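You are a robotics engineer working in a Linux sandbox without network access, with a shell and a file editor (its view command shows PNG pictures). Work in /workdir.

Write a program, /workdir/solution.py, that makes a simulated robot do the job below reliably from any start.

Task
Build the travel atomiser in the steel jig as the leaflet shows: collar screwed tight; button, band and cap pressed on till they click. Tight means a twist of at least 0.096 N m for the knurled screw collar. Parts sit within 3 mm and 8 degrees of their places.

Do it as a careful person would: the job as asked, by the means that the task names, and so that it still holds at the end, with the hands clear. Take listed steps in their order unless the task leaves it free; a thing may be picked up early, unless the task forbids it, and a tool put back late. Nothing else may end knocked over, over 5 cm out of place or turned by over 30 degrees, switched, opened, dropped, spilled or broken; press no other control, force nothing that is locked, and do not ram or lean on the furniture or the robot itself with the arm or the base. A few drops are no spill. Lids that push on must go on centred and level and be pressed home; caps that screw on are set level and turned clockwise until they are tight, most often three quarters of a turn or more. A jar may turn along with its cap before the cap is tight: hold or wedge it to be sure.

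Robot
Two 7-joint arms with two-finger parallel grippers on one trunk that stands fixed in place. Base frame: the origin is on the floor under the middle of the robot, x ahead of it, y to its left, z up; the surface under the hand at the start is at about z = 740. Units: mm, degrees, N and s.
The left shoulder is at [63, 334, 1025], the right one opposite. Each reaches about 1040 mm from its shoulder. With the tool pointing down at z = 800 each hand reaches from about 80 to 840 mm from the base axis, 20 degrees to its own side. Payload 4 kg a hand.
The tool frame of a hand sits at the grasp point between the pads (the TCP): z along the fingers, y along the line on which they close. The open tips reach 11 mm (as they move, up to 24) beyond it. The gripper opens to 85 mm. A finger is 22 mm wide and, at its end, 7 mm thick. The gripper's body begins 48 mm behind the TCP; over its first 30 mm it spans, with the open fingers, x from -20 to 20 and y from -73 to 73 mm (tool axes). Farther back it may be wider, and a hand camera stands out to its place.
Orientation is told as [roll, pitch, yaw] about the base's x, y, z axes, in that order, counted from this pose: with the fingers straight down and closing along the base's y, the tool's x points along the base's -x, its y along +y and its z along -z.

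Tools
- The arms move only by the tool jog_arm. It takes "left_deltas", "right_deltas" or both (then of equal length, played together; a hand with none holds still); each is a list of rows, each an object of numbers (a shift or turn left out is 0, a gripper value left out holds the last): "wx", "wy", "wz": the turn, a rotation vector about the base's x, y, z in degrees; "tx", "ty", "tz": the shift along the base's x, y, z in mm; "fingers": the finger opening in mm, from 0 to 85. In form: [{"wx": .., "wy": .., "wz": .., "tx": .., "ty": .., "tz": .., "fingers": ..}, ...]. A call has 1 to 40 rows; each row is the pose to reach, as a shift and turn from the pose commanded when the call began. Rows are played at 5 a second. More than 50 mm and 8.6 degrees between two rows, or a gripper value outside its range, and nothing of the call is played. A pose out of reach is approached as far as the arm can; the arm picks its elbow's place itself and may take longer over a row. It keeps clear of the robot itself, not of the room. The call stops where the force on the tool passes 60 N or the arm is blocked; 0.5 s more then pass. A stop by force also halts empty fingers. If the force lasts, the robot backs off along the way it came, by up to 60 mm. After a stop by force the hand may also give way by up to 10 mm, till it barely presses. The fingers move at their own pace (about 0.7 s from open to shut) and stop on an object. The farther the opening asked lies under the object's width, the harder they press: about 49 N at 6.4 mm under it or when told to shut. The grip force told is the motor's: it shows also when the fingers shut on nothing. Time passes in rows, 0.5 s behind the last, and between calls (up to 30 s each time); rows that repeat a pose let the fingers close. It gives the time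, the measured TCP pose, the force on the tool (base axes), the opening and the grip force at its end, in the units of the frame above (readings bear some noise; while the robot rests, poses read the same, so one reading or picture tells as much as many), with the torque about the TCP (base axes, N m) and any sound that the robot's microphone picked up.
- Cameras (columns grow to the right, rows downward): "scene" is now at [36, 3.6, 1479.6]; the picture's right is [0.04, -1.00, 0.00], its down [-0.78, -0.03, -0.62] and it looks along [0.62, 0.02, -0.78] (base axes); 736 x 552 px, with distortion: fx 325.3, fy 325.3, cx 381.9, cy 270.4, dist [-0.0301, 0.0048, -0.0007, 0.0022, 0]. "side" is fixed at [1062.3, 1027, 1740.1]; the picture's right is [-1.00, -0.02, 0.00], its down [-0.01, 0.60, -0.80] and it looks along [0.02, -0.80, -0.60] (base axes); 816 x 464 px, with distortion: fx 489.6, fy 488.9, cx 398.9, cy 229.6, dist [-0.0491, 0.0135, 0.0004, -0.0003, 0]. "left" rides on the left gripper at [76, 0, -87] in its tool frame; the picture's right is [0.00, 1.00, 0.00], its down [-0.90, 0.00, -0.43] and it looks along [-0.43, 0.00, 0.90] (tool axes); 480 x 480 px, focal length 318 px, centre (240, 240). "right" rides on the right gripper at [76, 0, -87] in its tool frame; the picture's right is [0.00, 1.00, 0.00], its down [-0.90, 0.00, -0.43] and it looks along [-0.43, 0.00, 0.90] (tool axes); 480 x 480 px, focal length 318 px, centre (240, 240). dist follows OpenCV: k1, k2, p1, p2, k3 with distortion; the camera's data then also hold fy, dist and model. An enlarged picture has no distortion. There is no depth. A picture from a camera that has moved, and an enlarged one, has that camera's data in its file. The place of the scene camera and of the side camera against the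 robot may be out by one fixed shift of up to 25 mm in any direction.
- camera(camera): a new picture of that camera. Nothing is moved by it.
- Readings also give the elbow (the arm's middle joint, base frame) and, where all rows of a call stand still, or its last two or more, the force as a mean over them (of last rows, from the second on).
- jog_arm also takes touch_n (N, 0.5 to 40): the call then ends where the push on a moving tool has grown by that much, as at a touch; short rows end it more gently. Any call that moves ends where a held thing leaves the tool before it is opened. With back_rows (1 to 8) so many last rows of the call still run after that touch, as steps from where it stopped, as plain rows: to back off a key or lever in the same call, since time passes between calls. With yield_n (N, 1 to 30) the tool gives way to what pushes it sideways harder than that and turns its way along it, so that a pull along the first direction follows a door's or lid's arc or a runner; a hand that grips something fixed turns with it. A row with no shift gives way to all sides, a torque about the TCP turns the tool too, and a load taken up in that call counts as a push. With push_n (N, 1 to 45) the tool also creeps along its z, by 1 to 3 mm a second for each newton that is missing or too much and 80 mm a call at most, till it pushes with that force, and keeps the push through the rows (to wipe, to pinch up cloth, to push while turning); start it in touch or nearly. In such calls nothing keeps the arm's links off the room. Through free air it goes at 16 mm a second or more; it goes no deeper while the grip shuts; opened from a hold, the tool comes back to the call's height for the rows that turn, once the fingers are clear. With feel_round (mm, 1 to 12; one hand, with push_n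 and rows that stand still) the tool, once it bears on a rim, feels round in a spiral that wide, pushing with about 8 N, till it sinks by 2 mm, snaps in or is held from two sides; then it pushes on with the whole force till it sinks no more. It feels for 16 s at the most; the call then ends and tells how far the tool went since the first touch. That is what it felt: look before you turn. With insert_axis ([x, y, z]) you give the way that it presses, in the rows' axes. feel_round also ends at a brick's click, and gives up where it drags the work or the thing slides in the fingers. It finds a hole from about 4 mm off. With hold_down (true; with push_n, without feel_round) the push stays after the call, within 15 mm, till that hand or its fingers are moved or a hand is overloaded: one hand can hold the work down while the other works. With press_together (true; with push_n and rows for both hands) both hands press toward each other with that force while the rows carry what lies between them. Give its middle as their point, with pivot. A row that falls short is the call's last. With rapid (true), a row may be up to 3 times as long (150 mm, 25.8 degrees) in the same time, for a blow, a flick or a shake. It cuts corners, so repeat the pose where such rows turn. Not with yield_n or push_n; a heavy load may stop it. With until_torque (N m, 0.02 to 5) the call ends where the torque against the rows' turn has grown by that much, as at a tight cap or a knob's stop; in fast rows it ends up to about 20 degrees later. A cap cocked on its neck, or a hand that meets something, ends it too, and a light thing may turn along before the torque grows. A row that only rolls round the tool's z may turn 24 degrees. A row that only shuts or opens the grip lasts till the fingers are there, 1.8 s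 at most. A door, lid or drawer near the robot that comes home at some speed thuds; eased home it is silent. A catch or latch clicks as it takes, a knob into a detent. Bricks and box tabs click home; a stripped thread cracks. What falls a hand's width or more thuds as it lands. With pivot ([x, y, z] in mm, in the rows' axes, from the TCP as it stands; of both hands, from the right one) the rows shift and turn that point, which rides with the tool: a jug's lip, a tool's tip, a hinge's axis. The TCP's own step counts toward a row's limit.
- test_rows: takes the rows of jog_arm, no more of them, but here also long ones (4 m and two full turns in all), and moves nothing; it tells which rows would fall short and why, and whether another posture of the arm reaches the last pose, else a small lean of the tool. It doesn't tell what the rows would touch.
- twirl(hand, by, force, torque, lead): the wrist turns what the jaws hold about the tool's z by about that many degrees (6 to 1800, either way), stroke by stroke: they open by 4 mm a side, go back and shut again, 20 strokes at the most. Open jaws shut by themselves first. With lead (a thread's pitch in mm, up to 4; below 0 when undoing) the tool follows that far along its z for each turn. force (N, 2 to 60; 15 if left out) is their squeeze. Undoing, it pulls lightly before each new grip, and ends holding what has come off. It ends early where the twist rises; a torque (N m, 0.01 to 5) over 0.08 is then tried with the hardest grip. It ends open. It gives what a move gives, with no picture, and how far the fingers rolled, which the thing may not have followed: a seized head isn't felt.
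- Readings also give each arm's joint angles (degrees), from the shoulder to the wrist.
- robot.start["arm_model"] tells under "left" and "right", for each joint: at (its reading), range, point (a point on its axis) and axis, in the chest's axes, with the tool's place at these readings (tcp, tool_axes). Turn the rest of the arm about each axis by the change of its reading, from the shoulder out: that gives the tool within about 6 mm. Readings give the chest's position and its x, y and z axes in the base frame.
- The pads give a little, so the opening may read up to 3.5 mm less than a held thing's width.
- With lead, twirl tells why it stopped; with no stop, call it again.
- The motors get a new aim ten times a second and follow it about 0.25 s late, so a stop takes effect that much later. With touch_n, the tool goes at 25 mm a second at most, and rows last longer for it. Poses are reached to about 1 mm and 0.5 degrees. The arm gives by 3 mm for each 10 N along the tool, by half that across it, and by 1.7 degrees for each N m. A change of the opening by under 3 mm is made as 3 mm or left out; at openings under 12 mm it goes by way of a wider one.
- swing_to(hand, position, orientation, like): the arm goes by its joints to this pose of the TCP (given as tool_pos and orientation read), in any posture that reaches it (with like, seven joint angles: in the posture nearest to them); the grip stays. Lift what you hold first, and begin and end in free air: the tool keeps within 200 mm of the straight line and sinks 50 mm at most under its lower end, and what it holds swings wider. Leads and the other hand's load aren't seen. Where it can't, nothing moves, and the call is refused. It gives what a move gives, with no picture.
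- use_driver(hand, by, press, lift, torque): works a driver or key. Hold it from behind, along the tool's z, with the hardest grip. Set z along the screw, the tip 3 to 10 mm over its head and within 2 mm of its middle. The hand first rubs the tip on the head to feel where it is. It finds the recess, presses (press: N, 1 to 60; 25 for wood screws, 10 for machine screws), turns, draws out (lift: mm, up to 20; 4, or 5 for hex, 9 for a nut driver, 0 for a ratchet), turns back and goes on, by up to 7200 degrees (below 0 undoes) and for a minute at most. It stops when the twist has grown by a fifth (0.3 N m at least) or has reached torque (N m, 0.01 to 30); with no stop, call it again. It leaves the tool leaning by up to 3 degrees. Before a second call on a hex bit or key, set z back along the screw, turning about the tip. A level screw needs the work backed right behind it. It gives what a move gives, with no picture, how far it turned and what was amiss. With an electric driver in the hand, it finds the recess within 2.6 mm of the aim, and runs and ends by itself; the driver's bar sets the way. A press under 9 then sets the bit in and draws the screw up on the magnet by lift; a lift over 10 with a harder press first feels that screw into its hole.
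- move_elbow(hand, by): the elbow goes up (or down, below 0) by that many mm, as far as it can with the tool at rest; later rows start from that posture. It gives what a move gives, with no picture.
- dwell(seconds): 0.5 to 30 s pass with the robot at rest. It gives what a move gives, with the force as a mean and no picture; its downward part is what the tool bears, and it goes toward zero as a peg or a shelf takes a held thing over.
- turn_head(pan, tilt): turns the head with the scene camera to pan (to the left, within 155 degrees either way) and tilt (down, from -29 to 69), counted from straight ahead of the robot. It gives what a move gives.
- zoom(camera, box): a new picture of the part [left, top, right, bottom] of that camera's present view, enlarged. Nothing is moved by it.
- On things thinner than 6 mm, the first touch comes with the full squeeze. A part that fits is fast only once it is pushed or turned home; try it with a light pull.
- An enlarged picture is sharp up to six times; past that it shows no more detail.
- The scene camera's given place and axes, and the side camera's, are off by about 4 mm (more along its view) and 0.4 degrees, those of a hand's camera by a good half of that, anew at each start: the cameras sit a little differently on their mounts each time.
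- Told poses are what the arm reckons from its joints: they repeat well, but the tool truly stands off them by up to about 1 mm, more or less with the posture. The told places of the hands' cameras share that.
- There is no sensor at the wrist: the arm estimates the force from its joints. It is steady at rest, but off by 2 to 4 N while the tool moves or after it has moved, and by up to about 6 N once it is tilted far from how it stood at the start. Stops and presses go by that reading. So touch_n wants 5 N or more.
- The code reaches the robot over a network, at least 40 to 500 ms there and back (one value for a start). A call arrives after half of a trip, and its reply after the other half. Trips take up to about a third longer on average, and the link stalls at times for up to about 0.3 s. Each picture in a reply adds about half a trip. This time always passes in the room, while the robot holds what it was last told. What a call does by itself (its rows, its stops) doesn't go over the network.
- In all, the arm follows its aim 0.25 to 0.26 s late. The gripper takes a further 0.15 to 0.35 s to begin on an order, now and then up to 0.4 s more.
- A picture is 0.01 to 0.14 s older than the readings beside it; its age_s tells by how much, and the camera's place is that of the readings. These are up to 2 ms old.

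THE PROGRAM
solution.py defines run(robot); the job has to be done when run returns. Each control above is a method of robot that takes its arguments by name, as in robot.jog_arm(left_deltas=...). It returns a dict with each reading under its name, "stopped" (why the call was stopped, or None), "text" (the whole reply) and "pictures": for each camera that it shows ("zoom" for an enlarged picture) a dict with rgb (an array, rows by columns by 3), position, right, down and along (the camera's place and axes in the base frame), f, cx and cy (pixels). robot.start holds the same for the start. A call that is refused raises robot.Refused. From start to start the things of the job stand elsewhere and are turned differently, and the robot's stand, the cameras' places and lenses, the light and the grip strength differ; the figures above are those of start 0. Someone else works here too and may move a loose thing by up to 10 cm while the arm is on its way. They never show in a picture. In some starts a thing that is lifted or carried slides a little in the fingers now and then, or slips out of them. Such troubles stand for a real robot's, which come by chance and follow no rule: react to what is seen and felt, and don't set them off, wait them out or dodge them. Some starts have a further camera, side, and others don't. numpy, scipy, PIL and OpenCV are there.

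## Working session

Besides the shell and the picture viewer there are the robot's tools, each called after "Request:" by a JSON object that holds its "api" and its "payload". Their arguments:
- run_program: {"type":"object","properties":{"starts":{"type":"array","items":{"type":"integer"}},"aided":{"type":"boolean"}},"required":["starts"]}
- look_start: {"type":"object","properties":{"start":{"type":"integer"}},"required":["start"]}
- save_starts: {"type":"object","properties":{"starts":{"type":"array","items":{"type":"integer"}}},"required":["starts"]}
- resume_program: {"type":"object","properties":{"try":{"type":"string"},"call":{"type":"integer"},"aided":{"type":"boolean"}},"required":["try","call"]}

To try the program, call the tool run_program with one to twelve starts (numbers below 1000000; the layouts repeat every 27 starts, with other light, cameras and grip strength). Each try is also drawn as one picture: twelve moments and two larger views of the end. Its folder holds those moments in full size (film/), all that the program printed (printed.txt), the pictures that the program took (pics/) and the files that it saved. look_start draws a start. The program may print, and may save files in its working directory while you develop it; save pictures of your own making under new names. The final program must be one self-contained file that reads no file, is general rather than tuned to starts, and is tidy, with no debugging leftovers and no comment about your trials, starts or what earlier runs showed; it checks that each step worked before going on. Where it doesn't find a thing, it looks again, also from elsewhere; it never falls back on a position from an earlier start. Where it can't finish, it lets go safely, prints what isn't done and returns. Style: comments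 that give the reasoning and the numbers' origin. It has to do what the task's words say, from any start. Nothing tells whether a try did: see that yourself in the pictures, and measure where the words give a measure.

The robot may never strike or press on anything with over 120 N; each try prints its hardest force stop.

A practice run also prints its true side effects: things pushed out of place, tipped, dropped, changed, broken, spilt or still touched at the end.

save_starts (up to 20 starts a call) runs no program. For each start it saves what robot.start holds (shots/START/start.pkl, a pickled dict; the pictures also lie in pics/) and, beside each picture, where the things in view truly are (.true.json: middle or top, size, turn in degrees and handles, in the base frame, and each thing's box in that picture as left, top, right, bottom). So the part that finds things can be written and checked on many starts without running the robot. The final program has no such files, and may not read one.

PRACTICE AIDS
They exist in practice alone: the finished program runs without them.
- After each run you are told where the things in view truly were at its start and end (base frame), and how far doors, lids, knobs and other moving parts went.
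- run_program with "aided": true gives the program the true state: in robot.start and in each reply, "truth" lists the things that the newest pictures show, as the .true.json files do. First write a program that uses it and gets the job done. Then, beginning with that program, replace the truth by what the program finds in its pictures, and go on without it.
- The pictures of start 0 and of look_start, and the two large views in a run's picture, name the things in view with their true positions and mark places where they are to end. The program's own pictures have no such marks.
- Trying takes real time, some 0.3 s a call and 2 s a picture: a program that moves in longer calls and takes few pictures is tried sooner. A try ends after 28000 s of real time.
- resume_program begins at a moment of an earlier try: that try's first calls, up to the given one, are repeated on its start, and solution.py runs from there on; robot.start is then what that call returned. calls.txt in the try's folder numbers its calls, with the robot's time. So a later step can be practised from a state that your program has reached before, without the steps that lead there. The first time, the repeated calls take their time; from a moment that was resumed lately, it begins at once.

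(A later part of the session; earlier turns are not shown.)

```bash
cd /workdir; cat src/g_job.py
```

```text
# ---------------------------------------------------------------------------------------------
# The job
# ---------------------------------------------------------------------------------------------

HIGH = 1130.0       # a TCP this high is over the leaflet, whatever the hand holds
TOUCH = 8.0         # N; twice what the force reading is off by on the move
MOST_PUSH = 52.0    # N; a click takes up to 45, and the robot stops at 60
TIGHT = 0.15        # N m; half as much again as is asked, for the reading's error
PATIENCE = 7        # mishaps with one part before the job is given up


class Job:
    def __init__(self, robot):
        self.robot = robot
        self.arms = [Arm(robot, side) for side in ("left", "right")]
        self.bench = None
        self.done = []      # the parts that are home, and were seen to be
        self.surveys = 0

    # ----- Getting about -----

    def withdraw(self, arm, goal):
        """Goes straight up and then, by the joints, to a pose high over the table."""
        up = shift(max(HIGH - arm.aim[2, 3], 0) * Z) @ arm.aim
        if not arm.play(arm.within_reach(line(arm.aim, up, 150))) and arm.pose[2, 3] < HIGH - 60:
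            raise Trouble(f"the {arm.side} arm cannot rise")
        arm.swing_to(goal)

    def follow_route(self, arm, goal, fingers):
        for path in routes(self.bench, arm, goal)[:3]:
            if arm.can_follow(path):
                if not arm.play(path + [goal], fingers):
                    raise Trouble(f"the {arm.side} arm was stopped on its way")
                return True
        return False

    def park(self, arm):
        goal = frame(turn(140 * arm.sign * Z) @ DOWN, (430, 560 * arm.sign, HIGH + 20))
        if norm(arm.pose[:3, 3] - goal[:3, 3]) > 20 and not (self.bench and self.follow_route(arm, goal, None)):
            self.withdraw(arm, goal)

    def travel(self, arm, goal, fingers=None):
        """Takes one hand to a pose in free air, with the other out of its way. The fingers
        close to the given opening as it sets out, but open to it only once it is there."""
        self.park(self.arms[self.arms[0] is arm])
        narrower = fingers if fingers is not None and fingers < arm.opening else None
        if not self.follow_route(arm, goal, narrower):
            log("   no route", arm.side, arm.joints, arm.posture(arm.aim)[2:], arm.posture(goal)[2:])  #D
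            self.withdraw(arm, arm.within_reach([shift(max(HIGH - goal[2, 3], 0) * Z) @ goal], REACH - 30)[0])
            if not self.follow_route(arm, goal, narrower):
                raise Trouble(f"the {arm.side} arm finds no way to where it is needed")
        arm.move_exactly(goal, fingers=fingers)

    def feel_to(self, arm, goal, touch=TOUCH):
        """Goes slowly to the goal until something is in the way, and returns how far short it fell."""
        way = unit(goal[:3, 3] - arm.aim[:3, 3])
        arm.move(goal, 25, touch_n=touch)
        return (goal[:3, 3] - arm.pose[:3, 3]) @ way

    def nearest_arm(self, point):
        return min(self.arms, key=lambda arm: norm(point - arm.shoulder))

    # ----- Finding things -----

    def get_bearings(self):
        """Finds the board and the leaflet from high above, and the cameras' true places on the hands."""
        views, pads = [], {}
        for x, y, azimuth in ((600, 170, 0), (520, 230, 25), (660, 150, -25)):
            for arm in self.arms:
                side = np.array([1, arm.sign, 1])
                self.withdraw(arm, looking(side * (x, y, 1250), side * (640, 170, TABLE), azimuth * arm.sign))
                arm.set_fingers(WIDE_OPEN)
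                views.append(look(arm))
                if arm not in pads and (seen := find_pads(look(arm, with_hand=True))):
                    pads[arm] = seen
            board, board_support = find_board(views)
            leaflet, leaflet_support = find_leaflet(board, views)
            log("bearings", board_support, leaflet_support, len(pads), board[:3, 3], heading(board))  #D
            # In a pair of pictures the true board gets 900 mm of support and more, the leaflet 450.
            if len(pads) == 2 and board_support > 300 * len(views) and leaflet_support > 120 * len(views):
                break
        else:
            raise Trouble("the board with the jig and the leaflet were not found")
        self.bench = Bench(board, leaflet)
        views += self.tour()
        self.bench.board = calibrate(board, views, list(pads.values()))
        self.bench.leaflet, _ = find_leaflet(self.bench.board, views)
        log("board", self.bench.board[:3, 3], heading(self.bench.board), [a.mount[:3, 3] for a in self.arms])  #D
        find_parts(self.bench, views)
        show_parts(self.bench, views)  #D

    def tour(self):
        """Pictures of each half of the board, and of the table round it, from three sides.
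        Each further tour looks from other sides, and every third one farther out."""
        views, out = [], 150 + 40 * (self.surveys % 3)
        for arm in self.arms:
            half = arm.sign * np.sign(self.bench.board[1, 1])
            points = place(self.bench.board, grid([-160, -35, 90], half * (out + np.array([-150, 0, 150])), [0]))
            for azimuth in np.array([100, 0, -100]) * arm.sign + 50 * self.surveys:
                self.travel(arm, viewpoint(self.bench, arm, points, Z + 0.36 * spin(azimuth)[:3, 0], 200 + out), WIDE_OPEN)
                views.append(look(arm))
        self.surveys += 1
        return views

    def survey(self):
        """Looks the whole bench over again, since something is not where it was thought to be."""
        bench, views = self.bench, self.tour()
        board, share, _ = fit(BOARD, bench.board, views, [3, 3, 0, 0, 0, 1], (3.0, 2.0, 1.0, 0.6))
        log("survey: board", share, board[:3, 3] - bench.board[:3, 3])  #D
        if share < 0.3:
            board = fit(BOARD, find_board(views)[0], views, [3, 3, 3, 0, 0, 1], (3.0, 2.0, 1.0, 0.6)).pose
        bench.board = board
        bench.leaflet, _ = find_leaflet(board, views)
        find_parts(bench, views)
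        show_parts(bench, views)  #D

    def close_views(self, arm, part, pose):
        """Two enlarged pictures of a part from opposite sides; of one that lies, toward its two ends."""
        middle, axis = place(pose, part.solid.middle), pose[:3, 2]
        level = unit(axis * [1, 1, 0] if abs(axis[2]) < 0.8 else np.cross(Z, middle - arm.shoulder))
        views = []
        for side in sorted((level, -level), key=lambda side: -side @ (arm.pose @ HAND_CAMERA)[:3, 3]):
            self.travel(arm, viewpoint(self.bench, arm, place(pose, part.sketch.hull), Z + 0.7 * side, 190, part), WIDE_OPEN)
            views.append(look(arm, middle, max(part.solid.radius + 15, 42)))
        return views

    def examine(self, arm, part):
        """Makes sure of a loose part from close by: that it is there, exactly where, and which way up."""
        bench, pose = self.bench, self.bench.loose[part]
        views, others = self.close_views(arm, part, pose), bench.things(but=part)
        near = np.arange(-15, 16, 2.5)
        seen = max((best_fit(part, guess, grid(near, near, near, [0], [0], [0]), views, [3, 3, 3, 6, 6, 6], others=others)
                    for guess in ([pose] if part.either_way_up else [pose, pose @ part.upside_down])), key=lambda seen: seen.share)
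        log("   examine %.2f" % seen.share, "moved", place(seen.pose, part.solid.middle) - place(pose, part.solid.middle), "tilt %.1f" % angle(seen.pose[:3, 2], Z), off(part, seen.pose))  #D
        keep("examine_" + part.name, views, [(part.solid, seen.pose)])  #D
        if seen.share < FAINT:
            bench.mistaken.append((part, bench.loose.pop(part)))
            raise Trouble(f"the {part.name} is not where it was seen")
        bench.loose[part] = seen.pose
        for other, at in bench.loose.items():
            if other is not part and views[0].shows(place(at, other.solid.middle)):
                seen = fit(other.solid, at, views, [2, 2, 2, 3, 3, 3], others=bench.things(but=other))
                if seen.share > PLAIN and seen.in_sight > 150:
                    bench.loose[other] = seen.pose

    def measure_stack(self, arm, upto):
        """Measures the jig and the parts in it up to the given one, from where the hand is now,
        so that what the arm is off by in this posture drops out."""
        bench = self.bench
        view = look(arm, place(bench.jig, (bench.stack_top + JIG.top) / 2 * Z), 70)
        held = [(arm.part.solid, arm.pose @ arm.part_pose)] if arm.part else []
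        seen = fit(JIG, bench.jig, [view], [2, 2, 0.3, 0, 0, 1.5], others=bench.things()[1:] + held)
        log("   jig %.2f %.0f" % seen[1:], seen.pose[:3, 3] - bench.jig[:3, 3], "%.1f" % wrap(heading(seen.pose) - heading(bench.jig)))  #D
        if seen.share > 0.35 and seen.in_sight > 100:
            bench.board = seen.pose @ inv(JIG_ON_BOARD)
        for part in list(bench.built)[:PARTS.index(upto) + 1] if upto else []:
            # A part has 0.7 mm and 2.5 degrees of play on its guide.
            expected = bench.jig @ bench.built[part]
            guide = bench.guide_of(part)[1]
            expected[:2, 3] = (expected[:2, 3] + guide[:2, 3]) / 2
            seen = fit(part.solid, expected, [view], [0.6, 0.6, 0, 0, 0, 2.0], (1.0, 0.7, 0.5, 0.4),
                       others=bench.fixtures(but=part) + held)
            bench.built[part] = inv(bench.jig) @ (seen.pose if seen.share > 0.35 else expected)
            log("      %s %.2f %.0f" % (part.name, *seen[1:]), bench.built[part][:3, 3] - part.seat * Z, "%.1f" % wrap(heading(bench.built[part]), 90))  #D
        keep("stack", [view], bench.fixtures())  #D

    def measure_held(self, arm):
        """Measures how the part sits in the fingers. It can shift along the pads and turn
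        about the line between them, but hardly in any other way."""
        part, tool = arm.part, arm.pose
        view = look(arm, place(tool @ arm.part_pose, part.solid.middle), max(part.solid.radius + 10, 28), with_hand=True)
        squashed = np.diag([1, min((arm.width + 2.5) / part.width, 1) if part is SEAL else 1, 1, 1])
        expected, others = tool @ squashed @ arm.part_pose, self.bench.fixtures(but=part)
        slides = grid(np.arange(-14, 15, 2), [0], np.arange(-8, 31, 2), [0], np.arange(-40, 41, 5), [0])
        seen = best_fit(part, expected, slides, [view], [2, 0.3, 2, 1, 5, 1], tool[:3, :3], others)
        pose = inv(tool @ squashed) @ seen.pose
        pose = frame(Rotation.from_matrix(pose[:3, :3]).as_matrix(), pose[:3, 3])
        log("   held %.2f %.0f" % seen[1:], place(pose, part.solid.middle) - place(arm.part_pose, part.solid.middle), turn_between(arm.part_pose, pose), "w", arm.width, off(part, tool @ pose))  #D
        keep("held_" + part.name, [view], [(part.solid, seen.pose)])  #D
        if seen.share > 0.3:
            arm.part_pose = pose

    # ----- Moving parts -----

    def take(self, part, plan):
        arm, bench = plan.arm, self.bench
        tool = plan.start @ plan.grasp
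        lift = shift(lift_for(part) * way_out(tool))
        self.travel(arm, lift @ tool, plan.width + 2 * PLAY)
        view = look(arm, place(plan.start, part.solid.middle), max(part.solid.radius + 15, 42))
        seen = fit(part.solid, plan.start, [view], [1, 1, 0.4, 0.7, 0.7, 1.5], (1.0, 0.7, 0.5, 0.4), others=bench.things(but=part))
        log("   hover %.2f %.0f" % seen[1:], place(seen.pose, part.solid.middle) - place(plan.start, part.solid.middle))  #D
        keep("hover_" + part.name, [view], [(part.solid, seen.pose)])  #D
        if seen.in_sight > 40:
            if seen.share < 0.3:
                raise Trouble(f"the {part.name} is no longer where it was")
            tool = seen.pose @ plan.grasp
        short = self.feel_to(arm, tool)
        if arm.stopped and short < 2.5:     # the tips found the ground a little early
            tool = shift((short + 1) * way_out(tool)) @ tool
            arm.move_exactly(tool)
        elif arm.stopped:
            arm.move(lift @ tool, 100)
            raise Trouble(f"the fingers met something {short:.0f} mm short of the {part.name}")
        arm.set_fingers(plan.width - part.squeeze)
        log("   grip short %.1f w %.1f" % (short, arm.width), arm.force)  #D
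        if not arm.opening + 0.8 < arm.width < plan.width + 2:
            width = arm.width
            self.let_go(arm, plan.width, lift)
            raise Trouble(f"the fingers closed to {width:.0f} mm, which is not the {part.name}'s width")
        arm.part, arm.part_pose, arm.origin = part, inv(plan.grasp), plan.start
        if not arm.move(lift @ tool, 25, touch_n=20):
            raise Trouble(f"the {part.name} does not come free")

    def let_go(self, arm, width, lift):
        arm.part = None
        arm.set_fingers(width + 2 * PLAY)
        arm.move(lift @ arm.aim, 100)

    def set_down(self, arm, width, goal):
        """Sets the held part down at a pose, by touch, and lets go of it."""
        part, tool = arm.part, goal @ inv(arm.part_pose)
        lift = shift(lift_for(part) * way_out(tool))
        self.travel(arm, lift @ tool)
        self.measure_held(arm)
        tool = goal @ inv(arm.part_pose)
        arm.move_exactly(lift @ tool)
        short = self.feel_to(arm, shift(-2 * way_out(tool)) @ tool)
        log("   set down short %.1f" % short, arm.force)  #D
        self.bench.loose[part] = goal
        self.let_go(arm, width, lift)

    def move_aside(self, part):
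        """Moves a part to a free place, standing if it can. Returns whether there was a way."""
        plan = plan_move(self.bench, self.arms, part, into_jig=False)
        show_plan(part, plan, "aside")  #D
        if plan.arm is None or not np.isfinite(plan.cost):
            return False
        self.take(part, plan)
        self.set_down(plan.arm, plan.width, plan.goal)
        return True

    def fetch(self, part):
        """Takes the part up in a grasp that suits the jig. If it lies too badly for that, it is
        first set down better, and if it is hemmed in, its neighbour is moved."""
        bench = self.bench
        for moves in range(4):
            if part not in bench.loose:
                raise Trouble(f"the {part.name} was not found")
            middle = place(bench.loose[part], part.solid.middle)
            arm = plan_move(bench, self.arms, part, into_jig=True).arm or self.nearest_arm(middle)
            self.examine(arm, part)
            plan = plan_move(bench, self.arms, part, into_jig=True)
            show_plan(part, plan, "jig")  #D
            # Beyond a cost of 4 the joints are near their ends, or the pads have little hold.
            if plan.cost > 4 + 4 * moves and self.move_aside(part):
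                continue
            if np.isfinite(plan.cost):
                self.take(part, plan)
                return plan
            for other in sorted(set(bench.loose) - {part, *POSTS}, key=lambda other: norm(bench.loose[other][:3, 3] - middle))[:2]:
                self.examine(self.nearest_arm(middle), other)
                if self.move_aside(other):
                    break
        raise Trouble(f"there is no way to take hold of the {part.name}")

    def set_in(self, part, plan):
        """Lowers the held part onto its guide. Where it catches, it tries a little to each side."""
        arm, bench = plan.arm, self.bench
        above = shift(headroom(bench, part) * Z)
        self.travel(arm, lookout(bench, arm, shift(10 * Z) @ above @ plan.goal @ inv(arm.part_pose)))
        self.measure_stack(arm, part.guide)
        self.measure_held(arm)
        goal = bench.resting_pose(part, plan.goal)
        if not np.isfinite(reach_costs(bench, arm, shift(1.5 * Z) @ goal @ inv(arm.part_pose)[None], hand_balls(arm.width),
                                       headroom(bench, part), bench.things(but=part))[0]):
            raise Trouble(f"the {part.name} has shifted too far in the fingers")
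        arm.move_exactly(above @ goal @ inv(arm.part_pose))
        bench.loose.pop(part, None)
        bench.built[part] = inv(bench.jig) @ goal       # should it slip now, it will most likely fall in
        for x, y, yaw in NUDGES:
            tool = goal @ shift((x, y, 0)) @ spin(yaw * part.solid.square) @ inv(arm.part_pose)
            if x or y:
                arm.move_exactly(shift((arm.pose[2, 3] + 2 - tool[2, 3]) * Z) @ tool, 25)
            short = self.feel_to(arm, shift(-1.5 * Z) @ tool) - 1.5
            log("   in short %.1f" % short, (x, y, yaw), arm.force, "w", arm.width, off(part))  #D
            while short > 2 and part is PUMP:  #D
                before, short = short, self.feel_to(arm, shift(-1.5 * Z) @ tool, 16) - 1.5  #D
                log("   in short %.1f again" % short, arm.force, off(part))  #D
                if short > before - 2:  #D
                    break  #D
            if short > 2:
                self.measure_held(arm)
                short = (arm.pose @ arm.part_pose)[2, 3] - goal[2, 3]
            if short <= 2:
                self.let_go(arm, plan.width, shift(max(headroom(bench, part) + 10, lift_for(part)) * Z))
                return
        arm.move(above @ goal @ inv(arm.part_pose), 25)
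        raise Trouble(f"the {part.name} does not go in; it stops {short:.0f} mm short")

    # ----- Making parts fast -----

    def press_home(self, part, most):
        """Presses on the part until it clicks, with the given force at most. Returns whether it did."""
        bench, plan = self.bench, plan_press(self.bench, self.arms, part)
        show_plan(part, plan, "press")  #D
        if not np.isfinite(plan.cost):
            raise Trouble(f"no hand can press on the {part.name}")
        arm, lift = plan.arm, shift((bench.stack_top - bench.built[part][2, 3] - part.solid.top + 30) * Z)
        self.travel(arm, lift @ bench.jig @ bench.built[part] @ plan.grasp, plan.width)
        self.measure_stack(arm, part)
        tool = bench.jig @ bench.built[part] @ plan.grasp
        arm.move_exactly(lift @ tool)
        clicks, unloaded = arm.clicks, arm.force
        seated = tool[2, 3] - bench.built[part][2, 3] + part.seat
        short = self.feel_to(arm, shift(-2 * Z) @ tool)
        # The arm gives about 1 mm to a newton along the push, and skews sideways as it does,
        # which would tip the parts. So the push grows in steps, and each step takes out the skew.
        while arm.clicks == clicks and short < 6 and (force := arm.force - unloaded)[2] < most - 3:
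            log("      press", force, "z %.1f" % (arm.pose[2, 3] - tool[2, 3]), (arm.pose[:2, 3] - tool[:2, 3]))  #D
            step = shift([*np.clip(tool[:2, 3] - arm.pose[:2, 3] + force[:2] / 10, -1.5, 1.5), -3]) @ arm.aim
            if arm.pose[2, 3] < seated - 6 or not arm.play([step, step]):
                break
        log("   pressed short %.1f" % short, arm.force - unloaded, arm.clicks - clicks, off(part))  #D
        arm.move(lift @ tool, 60)
        return arm.clicks > clicks

    def screw_tight(self):
        """Turns the collar clockwise, stroke by stroke, until it takes the twist asked for.

        The tool turns about the collar's axis, not its own, as it may have to lean. A light grip
        slips before the thread can strip. The twist is the change of the torque reading as the
        fingers open, since the reading itself drifts by as much as is to be measured.
        """
        bench, plan = self.bench, plan_stroke(self.bench, self.arms)
        show_plan(COLLAR, plan, "screw")  #D
        if not np.isfinite(plan.cost):
            raise Trouble("no hand can turn the collar")
        arm, lift = plan.arm, shift(lift_for(COLLAR) * Z)

        def tool(degrees, height):
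            return bench.jig @ shift([*bench.built[COLLAR][:2, 3], height]) @ plan.start @ spin(-degrees) @ plan.grasp

        def torque():
            lever = arm.pose[:3, 3] - place(bench.jig @ bench.built[COLLAR], np.zeros(3))
            return (arm.torque + np.cross(lever / 1000, arm.force))[2]

        height = np.clip(bench.built[COLLAR][2, 3], COLLAR.seat, COLLAR.seat + COLLAR.proud)
        self.travel(arm, lift @ tool(0, height), plan.width + 2 * PLAY)
        self.measure_stack(arm, COLLAR)
        if self.feel_to(arm, tool(0, height)) > 2.5:
            arm.move(lift @ tool(0, height), 60)
            raise Trouble("the fingers met something on their way to the collar")
        sinking, squeeze, twists = THREAD_PITCH * STROKE / 360, 2.5, [0.0]
        shares = np.linspace(0, 1, STROKE // 8 + 1)
        for stroke in range(20):
            lower = max(height - sinking, COLLAR.seat)
            turning = [tool(s * STROKE, height + s * (lower - height) - 1) for s in shares]
            turned_well = arm.play([turning[0], *turning, turning[-1], turning[-1]], plan.width - squeeze, until_torque=0.2)
            log("      turned", turned_well, "%.0f" % norm(turn_between(turning[0], arm.pose)), arm.torque * 100)  #D
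            turned_well = turned_well or "torque" in arm.stopped
            loaded, height, width = torque(), lower, arm.width
            force = arm.force  #D
            arm.set_fingers(plan.width + 2 * PLAY)
            twists.append(loaded - torque())
            arm.aim = arm.pose
            log("      stroke %d twist %.3f (%.3f) w %.1f sq %.1f" % (stroke, twists[-1], loaded, width, squeeze), force - arm.force, off(COLLAR))  #D
            if not turned_well or width < plan.width - squeeze + 0.3 or min(twists[-2:]) > TIGHT:
                break
            if height == COLLAR.seat and twists[-1] < 1.2 * TIGHT:      # the pads slip too soon
                squeeze = min(squeeze + 1, COLLAR.squeeze)
            reached = norm(turn_between(turning[0], arm.pose))
            arm.play([tool(s * reached, height) for s in shares[::-1]] + [tool(0, height)])
        tight = min(twists[-2:]) > TIGHT
        if tight:       # the twist has taken the parts to the end of their play; turn them back to its middle
            arm.set_fingers(plan.width - squeeze)
            arm.move(tool(norm(turn_between(turning[0], arm.pose)) - 5, height), 20)
        bench.built[COLLAR][2, 3] = height
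        self.let_go(arm, plan.width, lift)
        return tight

    def height_over_seat(self, part):
        """How high over its seat the part is seen to sit in the jig; None if it is not seen there."""
        bench = self.bench
        expected = bench.jig @ bench.built[part]
        arm = max(self.arms, key=lambda arm: -norm(arm.pose[:3, 3] - expected[:3, 3]))
        views, others = self.close_views(arm, part, expected), bench.fixtures(but=part)
        rises = grid([0], [0], np.arange(-5, headroom(bench, part), 1.0), [0], [0], [0])
        seen = best_fit(part, expected, rises, views, [1, 1, 2, 1.5, 1.5, 3], others=others)
        at = inv(bench.jig) @ seen.pose
        log("   check %.2f %.0f" % seen[1:], at[:3, 3] - part.seat * Z, "tilt %.1f yaw %.1f" % (angle(at[:3, 2], Z), wrap(heading(at), 90)), off(part, seen.pose))  #D
        keep("check_" + part.name, views, [(part.solid, seen.pose)])  #D
        if seen.share < FAINT or norm(at[:2, 3]) > 4:
            return None
        bench.built[part] = at
        return at[2, 3] - part.seat

    # ----- The whole -----

    def fit_part(self, part):
        """Brings one part home, from whatever state it is in."""
        bench, clicks = self.bench, sum(arm.clicks for arm in self.arms)
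        if part not in bench.built:
            self.set_in(part, self.fetch(part))
        elif not part.proud:
            self.press_home(part, 20)
        fast = sum(arm.clicks for arm in self.arms) > clicks
        if part is COLLAR:
            fast = self.screw_tight()
        elif part.proud and not fast:
            fast = self.press_home(part, MOST_PUSH)
        high = self.height_over_seat(part)
        if high is None:
            bench.loose[part] = bench.jig @ bench.built.pop(part)
            raise Trouble(f"the {part.name} is not in its place")
        if high > 2.5 or (part.proud and not fast):
            raise Trouble(f"the {part.name} is not home; it sits {high:.1f} mm over its seat")
        bench.built[part] = frame(turn(heading(bench.built[part]) * Z), (*bench.built[part][:2, 3], part.seat))
        self.done.append(part)

    def put_back(self):
        """Whatever a hand still holds goes back to where it came from."""
        for arm in self.arms:
            if arm.part:
                self.bench.built.pop(arm.part, None)
                self.set_down(arm, arm.width + 3, arm.origin)

    def clear_away(self):
        """Lets go of everything and takes the hands out of the way, as far as that can be done."""
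        for step in (self.put_back, *(partial(self.park, arm) for arm in self.arms)):
            try:
                step()
            except (Trouble, self.robot.Refused) as trouble:
                print(f"While clearing away: {trouble}.")

    def work(self):
        if not resume(self):  #D
            self.get_bearings()  #D
        # self.get_bearings()  #F
        for part in PARTS[len(self.done):]:
            for mishaps in range(PATIENCE):
                log("==", part.name, mishaps, clock(self))  #D
                try:
                    if mishaps:
                        self.put_back()
                        if part not in self.bench.built:
                            self.survey()
                    self.fit_part(part)
                    break
                except (Trouble, self.robot.Refused) as trouble:
                    print(f"At the {part.name}: {trouble}.")
            else:
                raise Trouble(f"the {part.name} could not be fitted")


# Shifts (mm) and turns (degrees) to try where a part catches. The lead-ins are 1.2 mm wide or more.
NUDGES = [(0, 0, 0), (1.2, 0, 0), (-1.2, 0, 0), (0, 1.2, 2.5), (0, -1.2, -2.5),
          (1.6, 1.6, 0), (-1.6, -1.6, 0), (-1.6, 1.6, -2.5), (1.6, -1.6, 2.5)]
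THREAD_PITCH = 2.0


def run(robot):
    job = Job(robot)
    try:
        job.work()
    except (Trouble, robot.Refused) as trouble:
        print(f"Stopped: {trouble}.")
    job.clear_away()
    missing = [part.name for part in PARTS if part not in job.done]
    print(f"Not done: {', '.join(missing)}." if missing else "The atomiser is built.")
```

```bash
cd /workdir; cat dev/log.py dev/data.py dev/build.py dev/lg.sh dev/ed.py; ls runs | tail -12; nproc
```

```text
import os, time, traceback, pickle
np.set_printoptions(precision=1, suppress=True, linewidth=200)
_KEY = {'case': CASE, 'vial': VIAL, 'seal': SEAL, 'pump': PUMP, 'collar': COLLAR, 'button': BUTTON, 'sleeve': SLEEVE, 'band': BAND, 'cap': CAP}
_LOG = open('log.txt', 'w'); _S = {'n': 0, 'truth': {}, 'calls': 0, 't': 0, 't0': time.time(), 'views': []}
_print = print
def log(*a): _print(*a, file=_LOG, flush=True)
def print(*a): _print(*a); log('!!', *a)
RESUME = None
def resume(job):
    if not RESUME: return False
    st = pickle.load(open(RESUME, 'rb')); N = {p.name: p for p in PARTS}
    job.bench = b = Bench(st['board'], st['leaflet']); job.surveys = st['surveys']; _S['calls'] = st['calls']
    b.loose = {N[n]: T for n, T in st['loose'].items()}; b.built = {N[n]: T for n, T in st['built'].items()}; job.done = [N[n] for n in st['done']]
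    for a, d in zip(job.arms, st['arms']): a.__dict__.update(d); a.part = N.get(a.part)
    return True
def clock(job):
    if job:
        b = job.bench
        pickle.dump(dict(board=b.board, leaflet=b.leaflet, surveys=job.surveys, calls=_S['calls'], loose={p.name: T for p, T in b.loose.items()}, built={p.name: T for p, T in b.built.items()}, done=[p.name for p in job.done],
                         arms=[{**{k: v for k, v in a.__dict__.items() if k != 'robot'}, 'part': a.part and a.part.name} for a in job.arms]), open('state_%d.pkl' % _S['calls'], 'wb'))
    return 'call %d t %.0f real %.0f cpu %.0f' % (_S['calls'], _S['t'], time.time() - _S['t0'], time.process_time())
def off(part, pose=None):
    t = _S['truth'].get(part.name.split()[-1])
    if not t: return ''
    if pose is None: return 'TRUE %s %s tilt %s' % (t['centre'][:2], t['foot_top_z'], t['tilt'])
    return 'ERR %s tilt %s' % (place(pose, part.solid.middle) - t['centre'], t['tilt'])
def _overlay(v, items):
    im = v.rgb[:, :, ::-1].copy()
    for k, (shape, T) in enumerate(items):
        vis = shape.in_sight(place(inv(T), v.eye))
        for u in v.pixel(place(T, shape.points[vis])):
            if abs(u).max() < 5000: cv2.circle(im, tuple(np.round(u * 8).astype(int).tolist()), 6, [(255, 255, 0), (255, 0, 255), (0, 0, 255), (255, 0, 0)][k % 4], -1, cv2.LINE_AA, 3)
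    return im
def keep(name, views, items):
    for v in views:
        _S['n'] += 1; tag = 'k%03d_%s' % (_S['n'], name.replace(' ', '_'))
        cv2.imwrite(tag + '.jpg', _overlay(v, items))
        _S['views'].append(dict(tag=tag, call=getattr(v, 'call', None), told=v.told, f=v.f, centre=v.centre, side=v.arm.side, mount=v.arm.mount, width=v.width, with_hand=v.with_hand,
                                png=cv2.imencode('.png', v.rgb)[1], poses=[T for _, T in items]))
def show_parts(bench, views):
    log('parts', ' | '.join('%s %s t%.0f %s' % (p.name, place(T, p.solid.middle).round(), angle(T[:3, 2], Z), off(p, T)) for p, T in bench.loose.items()), 'MISSING', [p.name for p in PARTS if p not in bench.loose and p not in bench.built])
    keep('survey', views, bench.things())
def show_plan(part, plan, tag):
    log('   plan', tag, part.name, '%.1f' % plan.cost, *([] if plan.arm is None else [plan.arm.side, 'w %.0f pitch %.0f' % (plan.width, angle(plan.grasp[:3, 2], -Z)), plan.grasp[:3, 3]]))
class Spy:
    def __init__(s, r):
        s.r = r; s.start = dict(r.start); RESUME and s.start.setdefault('arm_model', pickle.load(open('/workdir/shots/0/start.pkl', 'rb'))['arm_model']); s.Refused = r.Refused; s.note(r.start)
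    def note(s, rep, name=''):
        for t in rep.get('truth', []) or []: _S['truth'][t['name'].split()[-1]] = t
        _S['t'] = rep.get('t', _S['t'])
        known = ('t:', 'left_', 'right_', 'chest', 'head')
        extra = [l[:170] for l in rep['text'].split('\n') if not l.startswith(known) and 'joints allow' not in l]
        if extra and (name in ('jog_arm', 'swing_to') or 'fall short' in rep['text']): log('      > %d' % _S['calls'], name, extra)
        return rep
    def __getattr__(s, n):
        f = getattr(s.r, n)
        def call(*a, **k):
            _S['calls'] += 1
            return s.note(f(*a, **k), n)
        return call
_look = look
def look(arm, *a, **k):
    v = _look(arm, *a, **k); v.call = _S['calls']
    return v
_run = run
def run(robot):
    try: _run(Spy(robot))
    except Exception: log(traceback.format_exc()); _print('CRASH', traceback.format_exc()[-400:])
    log('end', clock(None)); pickle.dump(_S['views'], open('views.pkl', 'wb'))
import pickle,glob,sys,time,json,re
sys.path.insert(0,'/workdir/dev')
from sol import *
from mont import mont
np.set_printoptions(precision=2,suppress=True,linewidth=170)
KEY={'case':CASE,'vial':VIAL,'seal':SEAL,'pump':PUMP,'collar':COLLAR,'button':BUTTON,'sleeve':SLEEVE,'band':BAND,'cap':CAP}
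_View=View
def View(pic,arm,with_hand=False):
    arm.pose=frame(Rotation.from_matrix(np.stack([pic['right'],pic['down'],pic['along']],1)).as_matrix(),pic['position'])@inv(HAND_CAMERA)
    return _View(pic,arm,with_hand)
def kept(run,pat):
    out=[]
    for d in pickle.load(open(f'/workdir/runs/{run}/views.pkl','rb')):
        if re.search(pat,d['tag']):
            a=FakeArm(d['side']); a.mount=d['mount']; a.width=d['width']; a.pose=d['told']@inv(HAND_CAMERA)
            v=_View(dict(f=d['f'],cx=d['centre'][0]+.5,cy=d['centre'][1]+.5,rgb=cv2.imdecode(d['png'],1)),a,d['with_hand']); v.tag=d['tag']; v.poses=d['poses']; v.call=d['call']; out.append(v)
    return out
def state(run,call=None):
    fs=sorted(glob.glob(f'/workdir/runs/{run}/state_*.pkl'),key=lambda f:int(f.split('_')[-1][:-4]))
    st=pickle.load(open([f for f in fs if call is None or int(f.split('_')[-1][:-4])<=call][-1],'rb')); N={p.name:p for p in PARTS}
    b=Bench(st['board'],st['leaflet']); b.loose={N[n]:T for n,T in st['loose'].items()}; b.built={N[n]:T for n,T in st['built'].items()}
    class R: start=pickle.load(open('/workdir/shots/0/start.pkl','rb'))
    arms=[Arm(R,'left'),Arm(R,'right')]
    for a,d in zip(arms,st['arms']): a.__dict__.update(d); a.part=N.get(a.part)
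    return b,arms
class FakeArm:
    def __init__(s,side): s.side=side; s.mount=np.eye(4); s.camera=HAND_CAMERA; s.width=85.2; s.sign=1 if side=='left' else -1
def starts(): return sorted({int(f.split('start')[1].split('/')[0]) for f in glob.glob('/workdir/runs/*/survey.pkl') if '022_' not in f})
def load(s):
    D=pickle.load(open(sorted(glob.glob(f'/workdir/runs/*_start{s}/survey.pkl'))[-1],'rb'))
    arms={h:FakeArm(h) for h in('left','right')}
    over=[View(d['pic'],arms[d['side']]) for d in D['data'] if d['tag']=='over']
    sur=[View(d['pic'],arms[d['side']]) for d in D['data'] if d['tag']=='survey']
    jig=[View(d['jig'],arms[d['side']]) for d in D['data'] if 'jig' in d]
    return arms,over,sur,jig,D['truth'],D
def overlay(v,items,sc=2,box=None):
    im=cv2.resize(v.rgb[:,:,::-1],None,fx=sc,fy=sc,interpolation=cv2.INTER_CUBIC)
    for k,(shape,T) in enumerate(items):
        vis=shape.in_sight(place(inv(T),v.eye))
        for u in (v.pixel(place(T,shape.points[vis]))+.5)*sc-.5:
            if abs(u).max()<5000: cv2.circle(im,tuple(np.round(u*8).astype(int).tolist()),6,[(255,255,0),(255,0,255),(0,0,255),(255,0,0)][k%4],-1,cv2.LINE_AA,3)
    if box is not None:
        c=v.pixel(box[0])*sc; h=box[1]*v.scale(box[0])*sc; z=160/h
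        im=cv2.warpAffine(im,np.array([[z,0,160-z*c[0]],[0,z,160-z*c[1]]]),(320,320),flags=cv2.INTER_AREA)
    return im
def pads_of(arms,D):
    return [find_pads(View(next(d for d in D['data'] if d['side']==h)['pic'],arms[h],True)) for h in arms]
def bench_of(s):
    arms,over,sur,jig,truth,D=load(s); B,m,L=pickle.load(open('/workdir/tmp/cal.pkl','rb'))[s]
    for h in arms: arms[h].mount=m[h]
    return Bench(B,L),over,sur,truth,D,arms
def err(part,T,t):
    return norm(place(T,part.solid.middle)-t['centre']),angle(T[:3,2],Z)
import sys,glob,re
src=''.join(open(f).read() for f in sorted(glob.glob('/workdir/src/*.py')))
final='--final' in sys.argv
open('/workdir/dev/sol.py','w').write(src+open('/workdir/dev/nolog.py').read())
if final: src=''.join(re.sub(r'# (.*)  #F$',r'\1',l) for l in src.splitlines(True) if not l.rstrip().endswith('#D'))
else:
    src+=open('/workdir/dev/log.py').read()
    for f in sys.argv[1:]: src+='\n\n'+(open(f).read() if f.endswith('.py') else 'RESUME = %r\n'%('/workdir/'+f))
open('/workdir/solution.py','w').write(src)
#!/bin/bash
# lg.sh run start [from-regex] [lines]
f=$(ls -d /workdir/runs/$1_start$2)/log.txt
grep -v "camera off" $f | sed -E "s/\"(left|right) joints allow[^\"]*\"(, )?//; s/np.float64\(([^)]*)\)/\1/g; s/\(.{4,5} hand\): the force on the tool changed.*/touch/" | grep -v "jog_arm \[\]" | grep -v "swing_to \[\]" | sed -n "/${3:-.}/,\$p" | head -${4:-400} | cut -c1-${5:-150} | tr -s ' '
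def sub(f,a,b,n=1):
    f='/workdir/src/'+{'a':'a_geometry','b':'b_things','c':'c_arm','d':'d_views','e':'e_bench','f':'f_plan','g':'g_job'}[f]+'.py' if len(f)==1 else f
    s=open(f).read(); assert a in s,(f,a); open(f,'w').write(s.replace(a,b,n))
def between(f,a,b,new):
    f='/workdir/src/'+{'a':'a_geometry','b':'b_things','c':'c_arm','d':'d_views','e':'e_bench','f':'f_plan','g':'g_job'}[f]+'.py' if len(f)==1 else f
    s=open(f).read(); i=s.index(a); j=s.index(b,i) if b else len(s); open(f,'w').write(s[:i]+new+s[j:])
023_start24
023_start3
023_start7
023_start8
024_start0
024_start3
025_start1
025_start11
025_start12
025_start18
025_start2
025_start7
2
```

```bash
cd /workdir; dev/lg.sh 025 7 "== seal" 140 170
```

```text
(no output)
```

```bash
cd /workdir; dev/lg.sh 025 2 "== seal" 75 170
```

```text
(no output)
```

```bash
cd /workdir; dev/lg.sh 025 7 "== neck" 140 170
```

```text
== neck seal 0 call 167 t 364 real 533 cpu 94
 fits [1.0, 1.0, 1.0, 1.0]
 fits [0.5, 0.75, 0.75, 0.76]
 examine 1.00 moved [0.2 0.1 0.3] tilt 0.7 ERR [-0.6 0.3 -0.4] tilt 0
 plan jig neck seal 1.3 right w 16 pitch 8 [ 3.3 0. 30.4]
 hover 1.00 122 [ 0.3 -0.1 0. ]
 grip short -0.5 w 10.1 [ 0.2 -0.7 2.1]
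 jig 1.00 485 [ 0.2 -0.6 -0.2] -0.1
 case 0.90 481 [ 0.1 -0.4 0. ] 0.0
 vial 0.79 296 [0.3 0.2 0. ] 0.6
 fits [0.83, 0.95, 0.94, 0.95]
 held 0.95 110 [-13.4 0. 15.9] [ -0.8 -30.5 -1.4] w 10.1 ERR [-10. -6.4 -17.9] tilt 2
 in short -2.0 (0, 0, 0) [-1.1 0. 0.5] w 10.1 TRUE [687.0, 39.0] [852.0, 870.0] tilt 32
 fits [0.61, 0.65, 0.64, 0.67]
 check 0.67 249 [ 0.6 -0.1 1.2] tilt 1.9 yaw 30.9 ERR [-0.9 -0.7 -4.1] tilt 42
== pump 0 call 203 t 427 real 601 cpu 100
 fits [0.93, 0.97, 0.92, 0.95]
 fits [0.56, 0.42, 0.44, 0.44]
 examine 0.93 moved [ 0.7 -1.2 -0.6] tilt 0.5 ERR [-0.1 -0.2 0.7] tilt 0
 plan jig pump 0.5 left w 12 pitch 8 [ 2.6 0. 87.1]
 hover 0.93 166 [-0.1 0. -0. ]
 grip short -0.9 w 12.1 [0.5 0.5 1. ]
 jig 0.95 517 [-0.1 0.7 0. ] -0.0
 case 0.95 445 [-0.1 -0.5 0. ] -0.2
 vial 0.87 244 [-0.3 -0.1 0. ] 0.2
 neck seal 0.56 119 [0.2 0. 0. ] 30.9
 fits [0.78, 0.8, 0.82, 0.77]
 held 0.82 183 [ 1. -0.1 -2.3] [ 0.1 -0.9 0.6] w 12.1 ERR [ 0.1 -0.7 1.9] tilt 0
 > 230 jog_arm ["stopped in row 4 touch
 in short 61.0 (0, 0, 0) [ 1.4 -0.5 1.7] w 12.1 TRUE [684.0, 41.0] [847.0, 926.0] tilt 0
 > 231 jog_arm ["stopped in row 5 touch
 in short 59.4 again [ 1.6 -0.7 2.9] TRUE [684.0, 40.0] [847.0, 926.0] tilt 3
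 fits [0.75, 0.86, 0.83, 0.84]
 held 0.86 178 [-2.3 -0.2 -0.9] [ 0.5 -4.5 0.4] w 12.1 ERR [ 0.1 -0.4 2. ] tilt 3
 > 235 jog_arm ["stopped in row 4 touch
 in short 59.7 (1.2, 0, 0) [ 1. -0.3 1.1] w 12.1 TRUE [684.0, 40.0] [847.0, 926.0] tilt 1
 > 236 jog_arm ["stopped in row 5 touch
 in short 59.5 again [ 1.8 -1.4 1. ] TRUE [683.0, 41.0] [847.0, 926.0] tilt 0
 fits [0.83, 0.83, 0.82, 0.78]
 held 0.83 178 [-0.5 0. 0.8] [0.1 0. 0. ] w 11.7 ERR [-0.2 -0.9 0.7] tilt 0
 > 240 jog_arm ["stopped in row 3 touch
 in short 58.9 (-1.2, 0, 0) [-0.1 -1. 0.9] w 11.7 TRUE [686.0, 40.0] [847.0, 926.0] tilt 0
 > 241 jog_arm ["stopped in row 5 touch
 in short 58.6 again [0.8 0.1 2.5] TRUE [685.0, 40.0] [846.0, 926.0] tilt 1
 fits [0.83, 0.82, 0.84, 0.77]
 held 0.83 177 [-0.9 0. 0.1] [-0.1 -1.7 -0. ] w 11.7 ERR [ 0.6 -0.2 0.4] tilt 1
 > 245 jog_arm ["stopped in row 4 touch
 in short 58.5 (0, 1.2, 2.5) [-0.5 -0.7 1.6] w 11.7 TRUE [685.0, 39.0] [847.0, 926.0] tilt 0
 > 246 jog_arm ["stopped in row 5 touch
 in short 58.5 again [-1.5 -0.9 1.4] TRUE [685.0, 39.0] [847.0, 926.0] tilt 0
 fits [0.86, 0.87, 0.8, 0.86]
 held 0.86 177 [-0.3 -0.1 0. ] [ 0.1 -0.6 0. ] w 11.7 ERR [ 0.2 -0.8 0.4] tilt 0
 > 250 jog_arm ["stopped in row 3 touch
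 in short 58.3 (0, -1.2, -2.5) [-0.3 -1.1 2.9] w 11.7 TRUE [685.0, 41.0] [846.0, 926.0] tilt 1
 > 251 jog_arm ["stopped in row 5 touch
 in short 58.2 again [ 0.3 -0.3 2.4] TRUE [685.0, 41.0] [846.0, 926.0] tilt 1
 fits [0.87, 0.85, 0.79, 0.82]
 held 0.87 176 [-0.1 0.1 -0.2] [-0.2 -0.4 -0.1] w 11.7 ERR [-0.4 -0.7 0.4] tilt 1
 > 255 jog_arm ["stopped in row 3 touch
 in short 58.5 (1.6, 1.6, 0) [ 0.3 -1.4 1. ] w 11.7 TRUE [684.0, 40.0] [846.0, 926.0] tilt 2
 > 256 jog_arm ["stopped in row 5 touch
 in short 58.3 again [0.6 0.1 2.9] TRUE [685.0, 39.0] [846.0, 926.0] tilt 2
 fits [0.86, 0.86, 0.85, 0.81]
 held 0.86 177 [ 0.2 0. -0.1] [-0. 0.2 0. ] w 11.7 ERR [-0.4 -0.1 0.5] tilt 2
 > 260 jog_arm ["stopped in row 3 touch
 in short 59.2 (-1.6, -1.6, 0) [ 0.7 -1.8 0.6] w 11.7 TRUE [686.0, 42.0] [847.0, 927.0] tilt 1
 > 261 jog_arm ["stopped in row 5 touch
 in short 58.3 again [ 0.5 -1. 1.9] TRUE [687.0, 41.0] [846.0, 926.0] tilt 1
 fits [0.88, 0.85, 0.86, 0.83]
 held 0.88 176 [-0.1 0.1 -0.1] [-0.1 -0.3 -0. ] w 11.7 ERR [0.2 0.1 0.5] tilt 1
 > 265 jog_arm ["stopped in row 4 touch
 in short 58.7 (-1.6, 1.6, -2.5) [-0.5 -1. 2.1] w 11.7 TRUE [687.0, 39.0] [847.0, 926.0] tilt 1
 > 266 jog_arm ["stopped in row 5 touch
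 in short 58.6 again [0.6 0.7 2.8] TRUE [686.0, 38.0] [846.0, 926.0] tilt 0
 fits [0.87, 0.88, 0.87, 0.79]
 held 0.87 176 [-0.3 -0. -0.1] [ 0.1 -0.7 0. ] w 11.7 ERR [ 0.1 -0.2 0.6] tilt 0
 > 270 jog_arm ["stopped in row 4 touch
 in short 58.4 (1.6, -1.6, 2.5) [ 1.3 -0.4 0.9] w 11.7 TRUE [684.0, 42.0] [846.0, 926.0] tilt 1
 > 271 jog_arm ["stopped in row 5 touch
 in short 57.9 again [ 0.2 -0.5 1.6] TRUE [685.0, 42.0] [846.0, 925.0] tilt 2
 fits [0.86, 0.82, 0.84, 0.83]
 held 0.86 179 [0.4 0. 0. ] [-0.2 0.9 -0. ] w 11.7 ERR [-0.1 -0.2 1.1] tilt 2
!! At the pump: the pump does not go in; it stops 58 mm short.
== pump 1 call 273 t 539 real 788 cpu 105
 fits [0.8, 0.62, 0.61, 0.65]
 held 0.80 179 [0.1 0. 0.2] [-0.1 0.4 -0. ] w 11.7 ERR [ 0.6 -0.1 1. ] tilt 1
 > 281 jog_arm ["stopped in row 3 touch
 set down short 64.1 [ 1.1 -0.5 1.9]
survey: board 0.8602260139104667 [0.5 0. 0. ]
parts pump [621. 261. 757.] t87 ERR [-3.3 -9.9 4.7] tilt 101 | collar [603. 280. 750.] t0 ERR [0.3 0.6 0.5] tilt 0 | button [680. 110. 758.] t1 ERR [-0.5 0.1 -1.1] tilt
 fits [0.54, 0.55, 0.61, 0.55]
 fits [0.41, 0.82, 0.75, 0.71]
 examine 0.82 moved [ 3.5 9.8 -2.6] tilt 103.8 ERR [ 0.2 -0.2 2. ] tilt 101
 plan jig pump 2.8 left w 12 pitch 50 [-21.7 0. 77.2]
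 hover 0.87 169 [0.1 0.2 0. ]
 grip short -0.3 w 12.1 [1.7 1.4 2.6]
 jig 0.99 189 [ 2.3 -0.8 0.2] -0.2
 case 0.83 300 [ 0.7 -0.6 -0. ] 0.2
 vial 0.83 234 [ 0.7 -0.1 0. ] 0.2
 neck seal 0.28 116 [ 0.4 -0. 0. ] 30.9
 fits [0.83, 0.86, 0.77, 0.86]
 held 0.83 166 [0. 0.1 0.1] [-0.1 -2.4 0.1] w 12.1 ERR [-1.2 -0.9 -0.5] tilt 2
 > 340 jog_arm ["stopped in row 5 touch
 in short 56.5 (0, 0, 0) [-2.1 -0.7 -0.4] w 12.1 TRUE [689.0, 40.0] [845.0, 924.0] tilt 1
 in short 6.4 again [-4.2 0.8 10.6] TRUE [687.0, 40.0] [795.0, 875.0] tilt 3
 in short -1.5 again [-4.1 0.8 10.4] TRUE [687.0, 40.0] [794.0, 874.0] tilt 3
 fits [0.49, 0.94, 0.96, 0.97]
 check 0.97 312 [-1.8 0.5 5.7] tilt 2.1 yaw -0.9 ERR [-0.3 -0.4 -0.2] tilt 2
!! At the pump: the pump is not home; it sits 5.7 mm over its seat.
== pump 2 call 354 t 684 real 944 cpu 117
 plan press pump 0.6 left w 0 pitch 16 [ 0. -0. 103.8]
 jig 0.93 368 [-2.5 0.4 -0. ] 0.2
 case 0.92 310 [ 0.3 -0.5 0. ] 0.1
 vial 0.84 170 [ 0.4 -0.1 0. ] 0.2
 neck seal 0.78 36 [ 0.6 -0. -0. ] 30.9
 pump 0.66 30 [-0.3 0.2 5.7] -0.9
 press [-1.4 1.6 3.4] z 0.2 [0.5 0.2]
 press [-1.4 1.3 5.9] z -0.1 [ 0.6 -0. ]
 press [-0.6 1.7 7.4] z -1.5 [ 0.3 -0.5]
 press [-0.6 0.4 8.3] z -3.6 [0.2 0.3]
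 press [-1.1 0.5 10.6] z -3.9 [ 0.6 -0.2]
 press [-2. 0.5 14. ] z -4.2 [ 0.1 -0.4]
 press [-2.2 0.8 16.7] z -4.4 [-0.1 -0.6]
 pressed short 2.2 [-2.8 0.3 19.9] 0 TRUE [688.0, 40.0] [790.0, 870.0] tilt 1
 fits [0.74, 0.98, 0.96, 0.97]
 check 0.98 309 [ 2.1 -0.9 2. ] tilt 0.4 yaw 5.5 ERR [-0. -1. 0.1] tilt 0
== collar 0 call 377 t 719 real 996 cpu 117
 fits [0.9, 0.9, 0.9, 0.91]
 fits [0.61, 0.61, 0.62, 0.61]
 examine 0.90 moved [ 0.1 -0.3 -0.3] tilt 0.3 ERR [ 0.1 -0.5 0.1] tilt 0
 plan jig collar 0.6 left w 23 pitch 4 [ 1.6 0. 28.3]
 hover 0.92 183 [-0.2 -0. -0.1]
 grip short -0.7 w 22.2 [-1.4 -0.3 0.6]
 jig 0.96 568 [-0. -0. -0.] -0.0
 case 0.85 372 [ 0. -0.6 0. ] -0.0
 vial 0.82 223 [ 0.3 -0.5 0. ] 0.4
 neck seal 0.90 28 [ 0.4 -0.1 0. ] 30.9
 pump 0.91 162 [ 1.7 -0.6 -0. ] 5.5
 fits [0.9, 0.91, 0.91, 0.92]
 held 0.90 177 [-1. -0. 0.2] [-0. -0.1 -0. ] w 21.8 ERR [-0.3 -0.4 -0.8] tilt 0
```

```bash
cd /workdir; dev/lg.sh 025 2 "== neck" 75 170
```

```text
== neck seal 0 call 116 t 208 real 346 cpu 68
 fits [1.0, 1.0, 1.0, 1.0]
 fits [0.48, 0.74, 0.73, 0.74]
 examine 1.00 moved [ 0. -0.4 0.6] tilt 0.4 ERR [ 0.2 1. -0.1] tilt 0
 plan jig neck seal 1.2 right w 16 pitch 8 [ 3.3 0. 30.4]
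 hover 0.97 122 [-0.1 -0.1 0. ]
 grip short -0.4 w 8.4 [-0.3 1.1 2.3]
 > 136 jog_arm ['heard: thud', 'stopped in row 7 (right hand): the held thing left the tool; the commanded pose is now the measured one']
!! At the neck seal: the neck seal slipped out of the fingers.
== neck seal 1 call 136 t 241 real 384 cpu 73
survey: board 0.957126093769377 [ 0.4 0.4 -0. ]
parts neck seal [ 712. -145. 759.] t89 ERR [0.7 0.6 0.1] tilt 90 | pump [610. 161. 796.] t1 ERR [-0.1 1.3 0.7] tilt 0 | collar [650. 236. 752.] t90 ERR [0.1 0.9 0.9] t
 fits [0.89, 0.89, 0.89, 0.89]
 fits [0.49, 0.7, 0.7, 0.71]
 examine 0.89 moved [-0.2 -0.1 0.2] tilt 89.7 ERR [0.5 0.5 0.3] tilt 90
 plan jig neck seal inf
 plan aside neck seal 4.1 right w 16 pitch 70 [22.2 0. 14.1]
 hover 0.92 124 [ 0.1 -0. -0. ]
 grip short -0.1 w 8.8 [ 1.3 -0.3 1.3]
 fits [0.69, 0.82, 0.81, 0.79]
 held 0.82 102 [-5.3 -0.1 7. ] [-0.7 -7. 1.2] w 8.4 ERR [ 6.7 -1.4 -5.1] tilt 100
 set down short -0.7 [-1.9 -0.1 0. ]
 fits [0.33, 0.55, 0.55, 0.49]
 fits [0.56, 0.5, 0.51, 0.52]
 examine 0.56 moved [ 0.7 -0.9 -0.3] tilt 87.5 ERR [-3.1 1.2 1.5] tilt 0
 plan jig neck seal inf
 plan aside neck seal 4.0 right w 16 pitch 70 [22.2 0. 14.1]
 hover 0.67 124 [ 0.7 -0.4 -0.1]
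 grip short -0.9 w 8.4 [-1.5 -0.1 2.1]
 fits [0.54, 0.71, 0.73, 0.77]
 held 0.77 104 [-10.3 -0.8 18.2] [-0.8 29.1 -0. ] w 8.4 ERR [ 18.7 -4.6 -11.4] tilt 2
 > 213 jog_arm ['the right wrist leant on something, up to 10 N']
 set down short 1.1 [ 2.2 -0.6 0.8]
 > 214 jog_arm ['the right wrist leant on something, up to 6 N']
 fits [0.06, 0.58, 0.58, 0.6]
 fits [0.07, 0.58, 0.6, 0.58]
 examine 0.60 moved [-21.2 5.1 2.8] tilt 98.7 ERR [-2. 1.2 4.6] tilt 0
 plan jig neck seal inf
 plan aside neck seal 4.2 right w 16 pitch 80 [23.3 0. 10.1]
 hover 0.35 117 [ 0.1 0.1 -0. ]
 grip short -0.0 w 6.0 [ 1.2 -1. 2.7]
 fits [0.28, 0.43, 0.43, 0.43]
 held 0.43 96 [ 5.8 1.2 -6.7] [ 1.2 33.5 0.8] w 6.0 ERR [-28.9 -68.3 37.1] tilt 0
 > 240 jog_arm ["stopped in row 7 touch
 set down short 4.7 [0.2 0.8 1.4]
 fits [0.0, 0.0, 0.0, 0.0]
 fits [0.0, 0.0, 0.0, 0.0]
 examine 0.00 moved [-0. 0. -0.] tilt 90.0 ERR [-22.8 -71. 1.8] tilt 0
!! At the neck seal: the neck seal is not where it was seen.
== neck seal 2 call 250 t 442 real 621 cpu 99
survey: board 0.9007255127118342 [ 0.3 -0. -0. ]
parts neck seal [ 618. -117. 755.] t3 ERR [-0.4 0.6 -1.9] tilt 0 | pump [610. 160. 796.] t3 ERR [-0.4 0.5 0.6] tilt 0 | collar [650. 236. 752.] t88 ERR [0.4 1.4 1.3] 
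 fits [0.98, 0.98, 0.98, 0.97]
 fits [0.51, 0.69, 0.7, 0.7]
 examine 0.98 moved [ 0.3 -0.2 1.4] tilt 0.6 ERR [-0. 0.4 -0.5] tilt 0
 plan jig neck seal 0.7 left w 16 pitch 12 [ 4.5 0. 30. ]
 hover 1.00 123 [-0.1 0.3 0. ]
 grip short -0.4 w 9.2 [-0.8 1.2 0.4]
 jig 0.98 444 [-0.3 -0. -0.1] -0.0
 case 0.96 417 [ 0.6 -0.6 0. ] -0.0
 vial 0.82 322 [ 0.7 -0.5 0. ] -0.9
 fits [0.8, 0.74, 0.76, 0.74]
 held 0.80 105 [0.1 0.2 0.4] [0.1 0.4 0. ] w 9.2 ERR [ 0.2 0.4 -0.7] tilt 2
 in short 1.1 (0, 0, 0) [-0.7 1.4 3.6] w 9.2 TRUE [686.0, -11.0] [839.0, 849.0] tilt 1
 fits [0.99, 1.0, 0.99, 1.0]
 check 0.99 252 [ 1.7 -1.3 1.7] tilt 0.1 yaw -15.0 ERR [ 0.9 0.7 -0. ] tilt 0
== pump 0 call 323 t 549 real 734 cpu 116
 fits [0.96, 0.95, 0.95, 0.97]
 fits [0.6, 0.56, 0.49, 0.51]
 examine 0.96 moved [ 0.5 0.8 -0.3] tilt 0.2 ERR [0.1 1.2 0.3] tilt 0
 plan jig pump 0.6 left w 12 pitch 12 [ 4.9 0. 87.4]
 hover 0.99 166 [ 0.2 -0.4 -0. ]
 grip short -0.3 w 12.0 [ 0.6 1.4 -1.1]
 jig 1.00 457 [ 0.6 0.3 -0.1] 0.0
 case 0.96 421 [ 0.6 -0.4 0. ] -0.3
```

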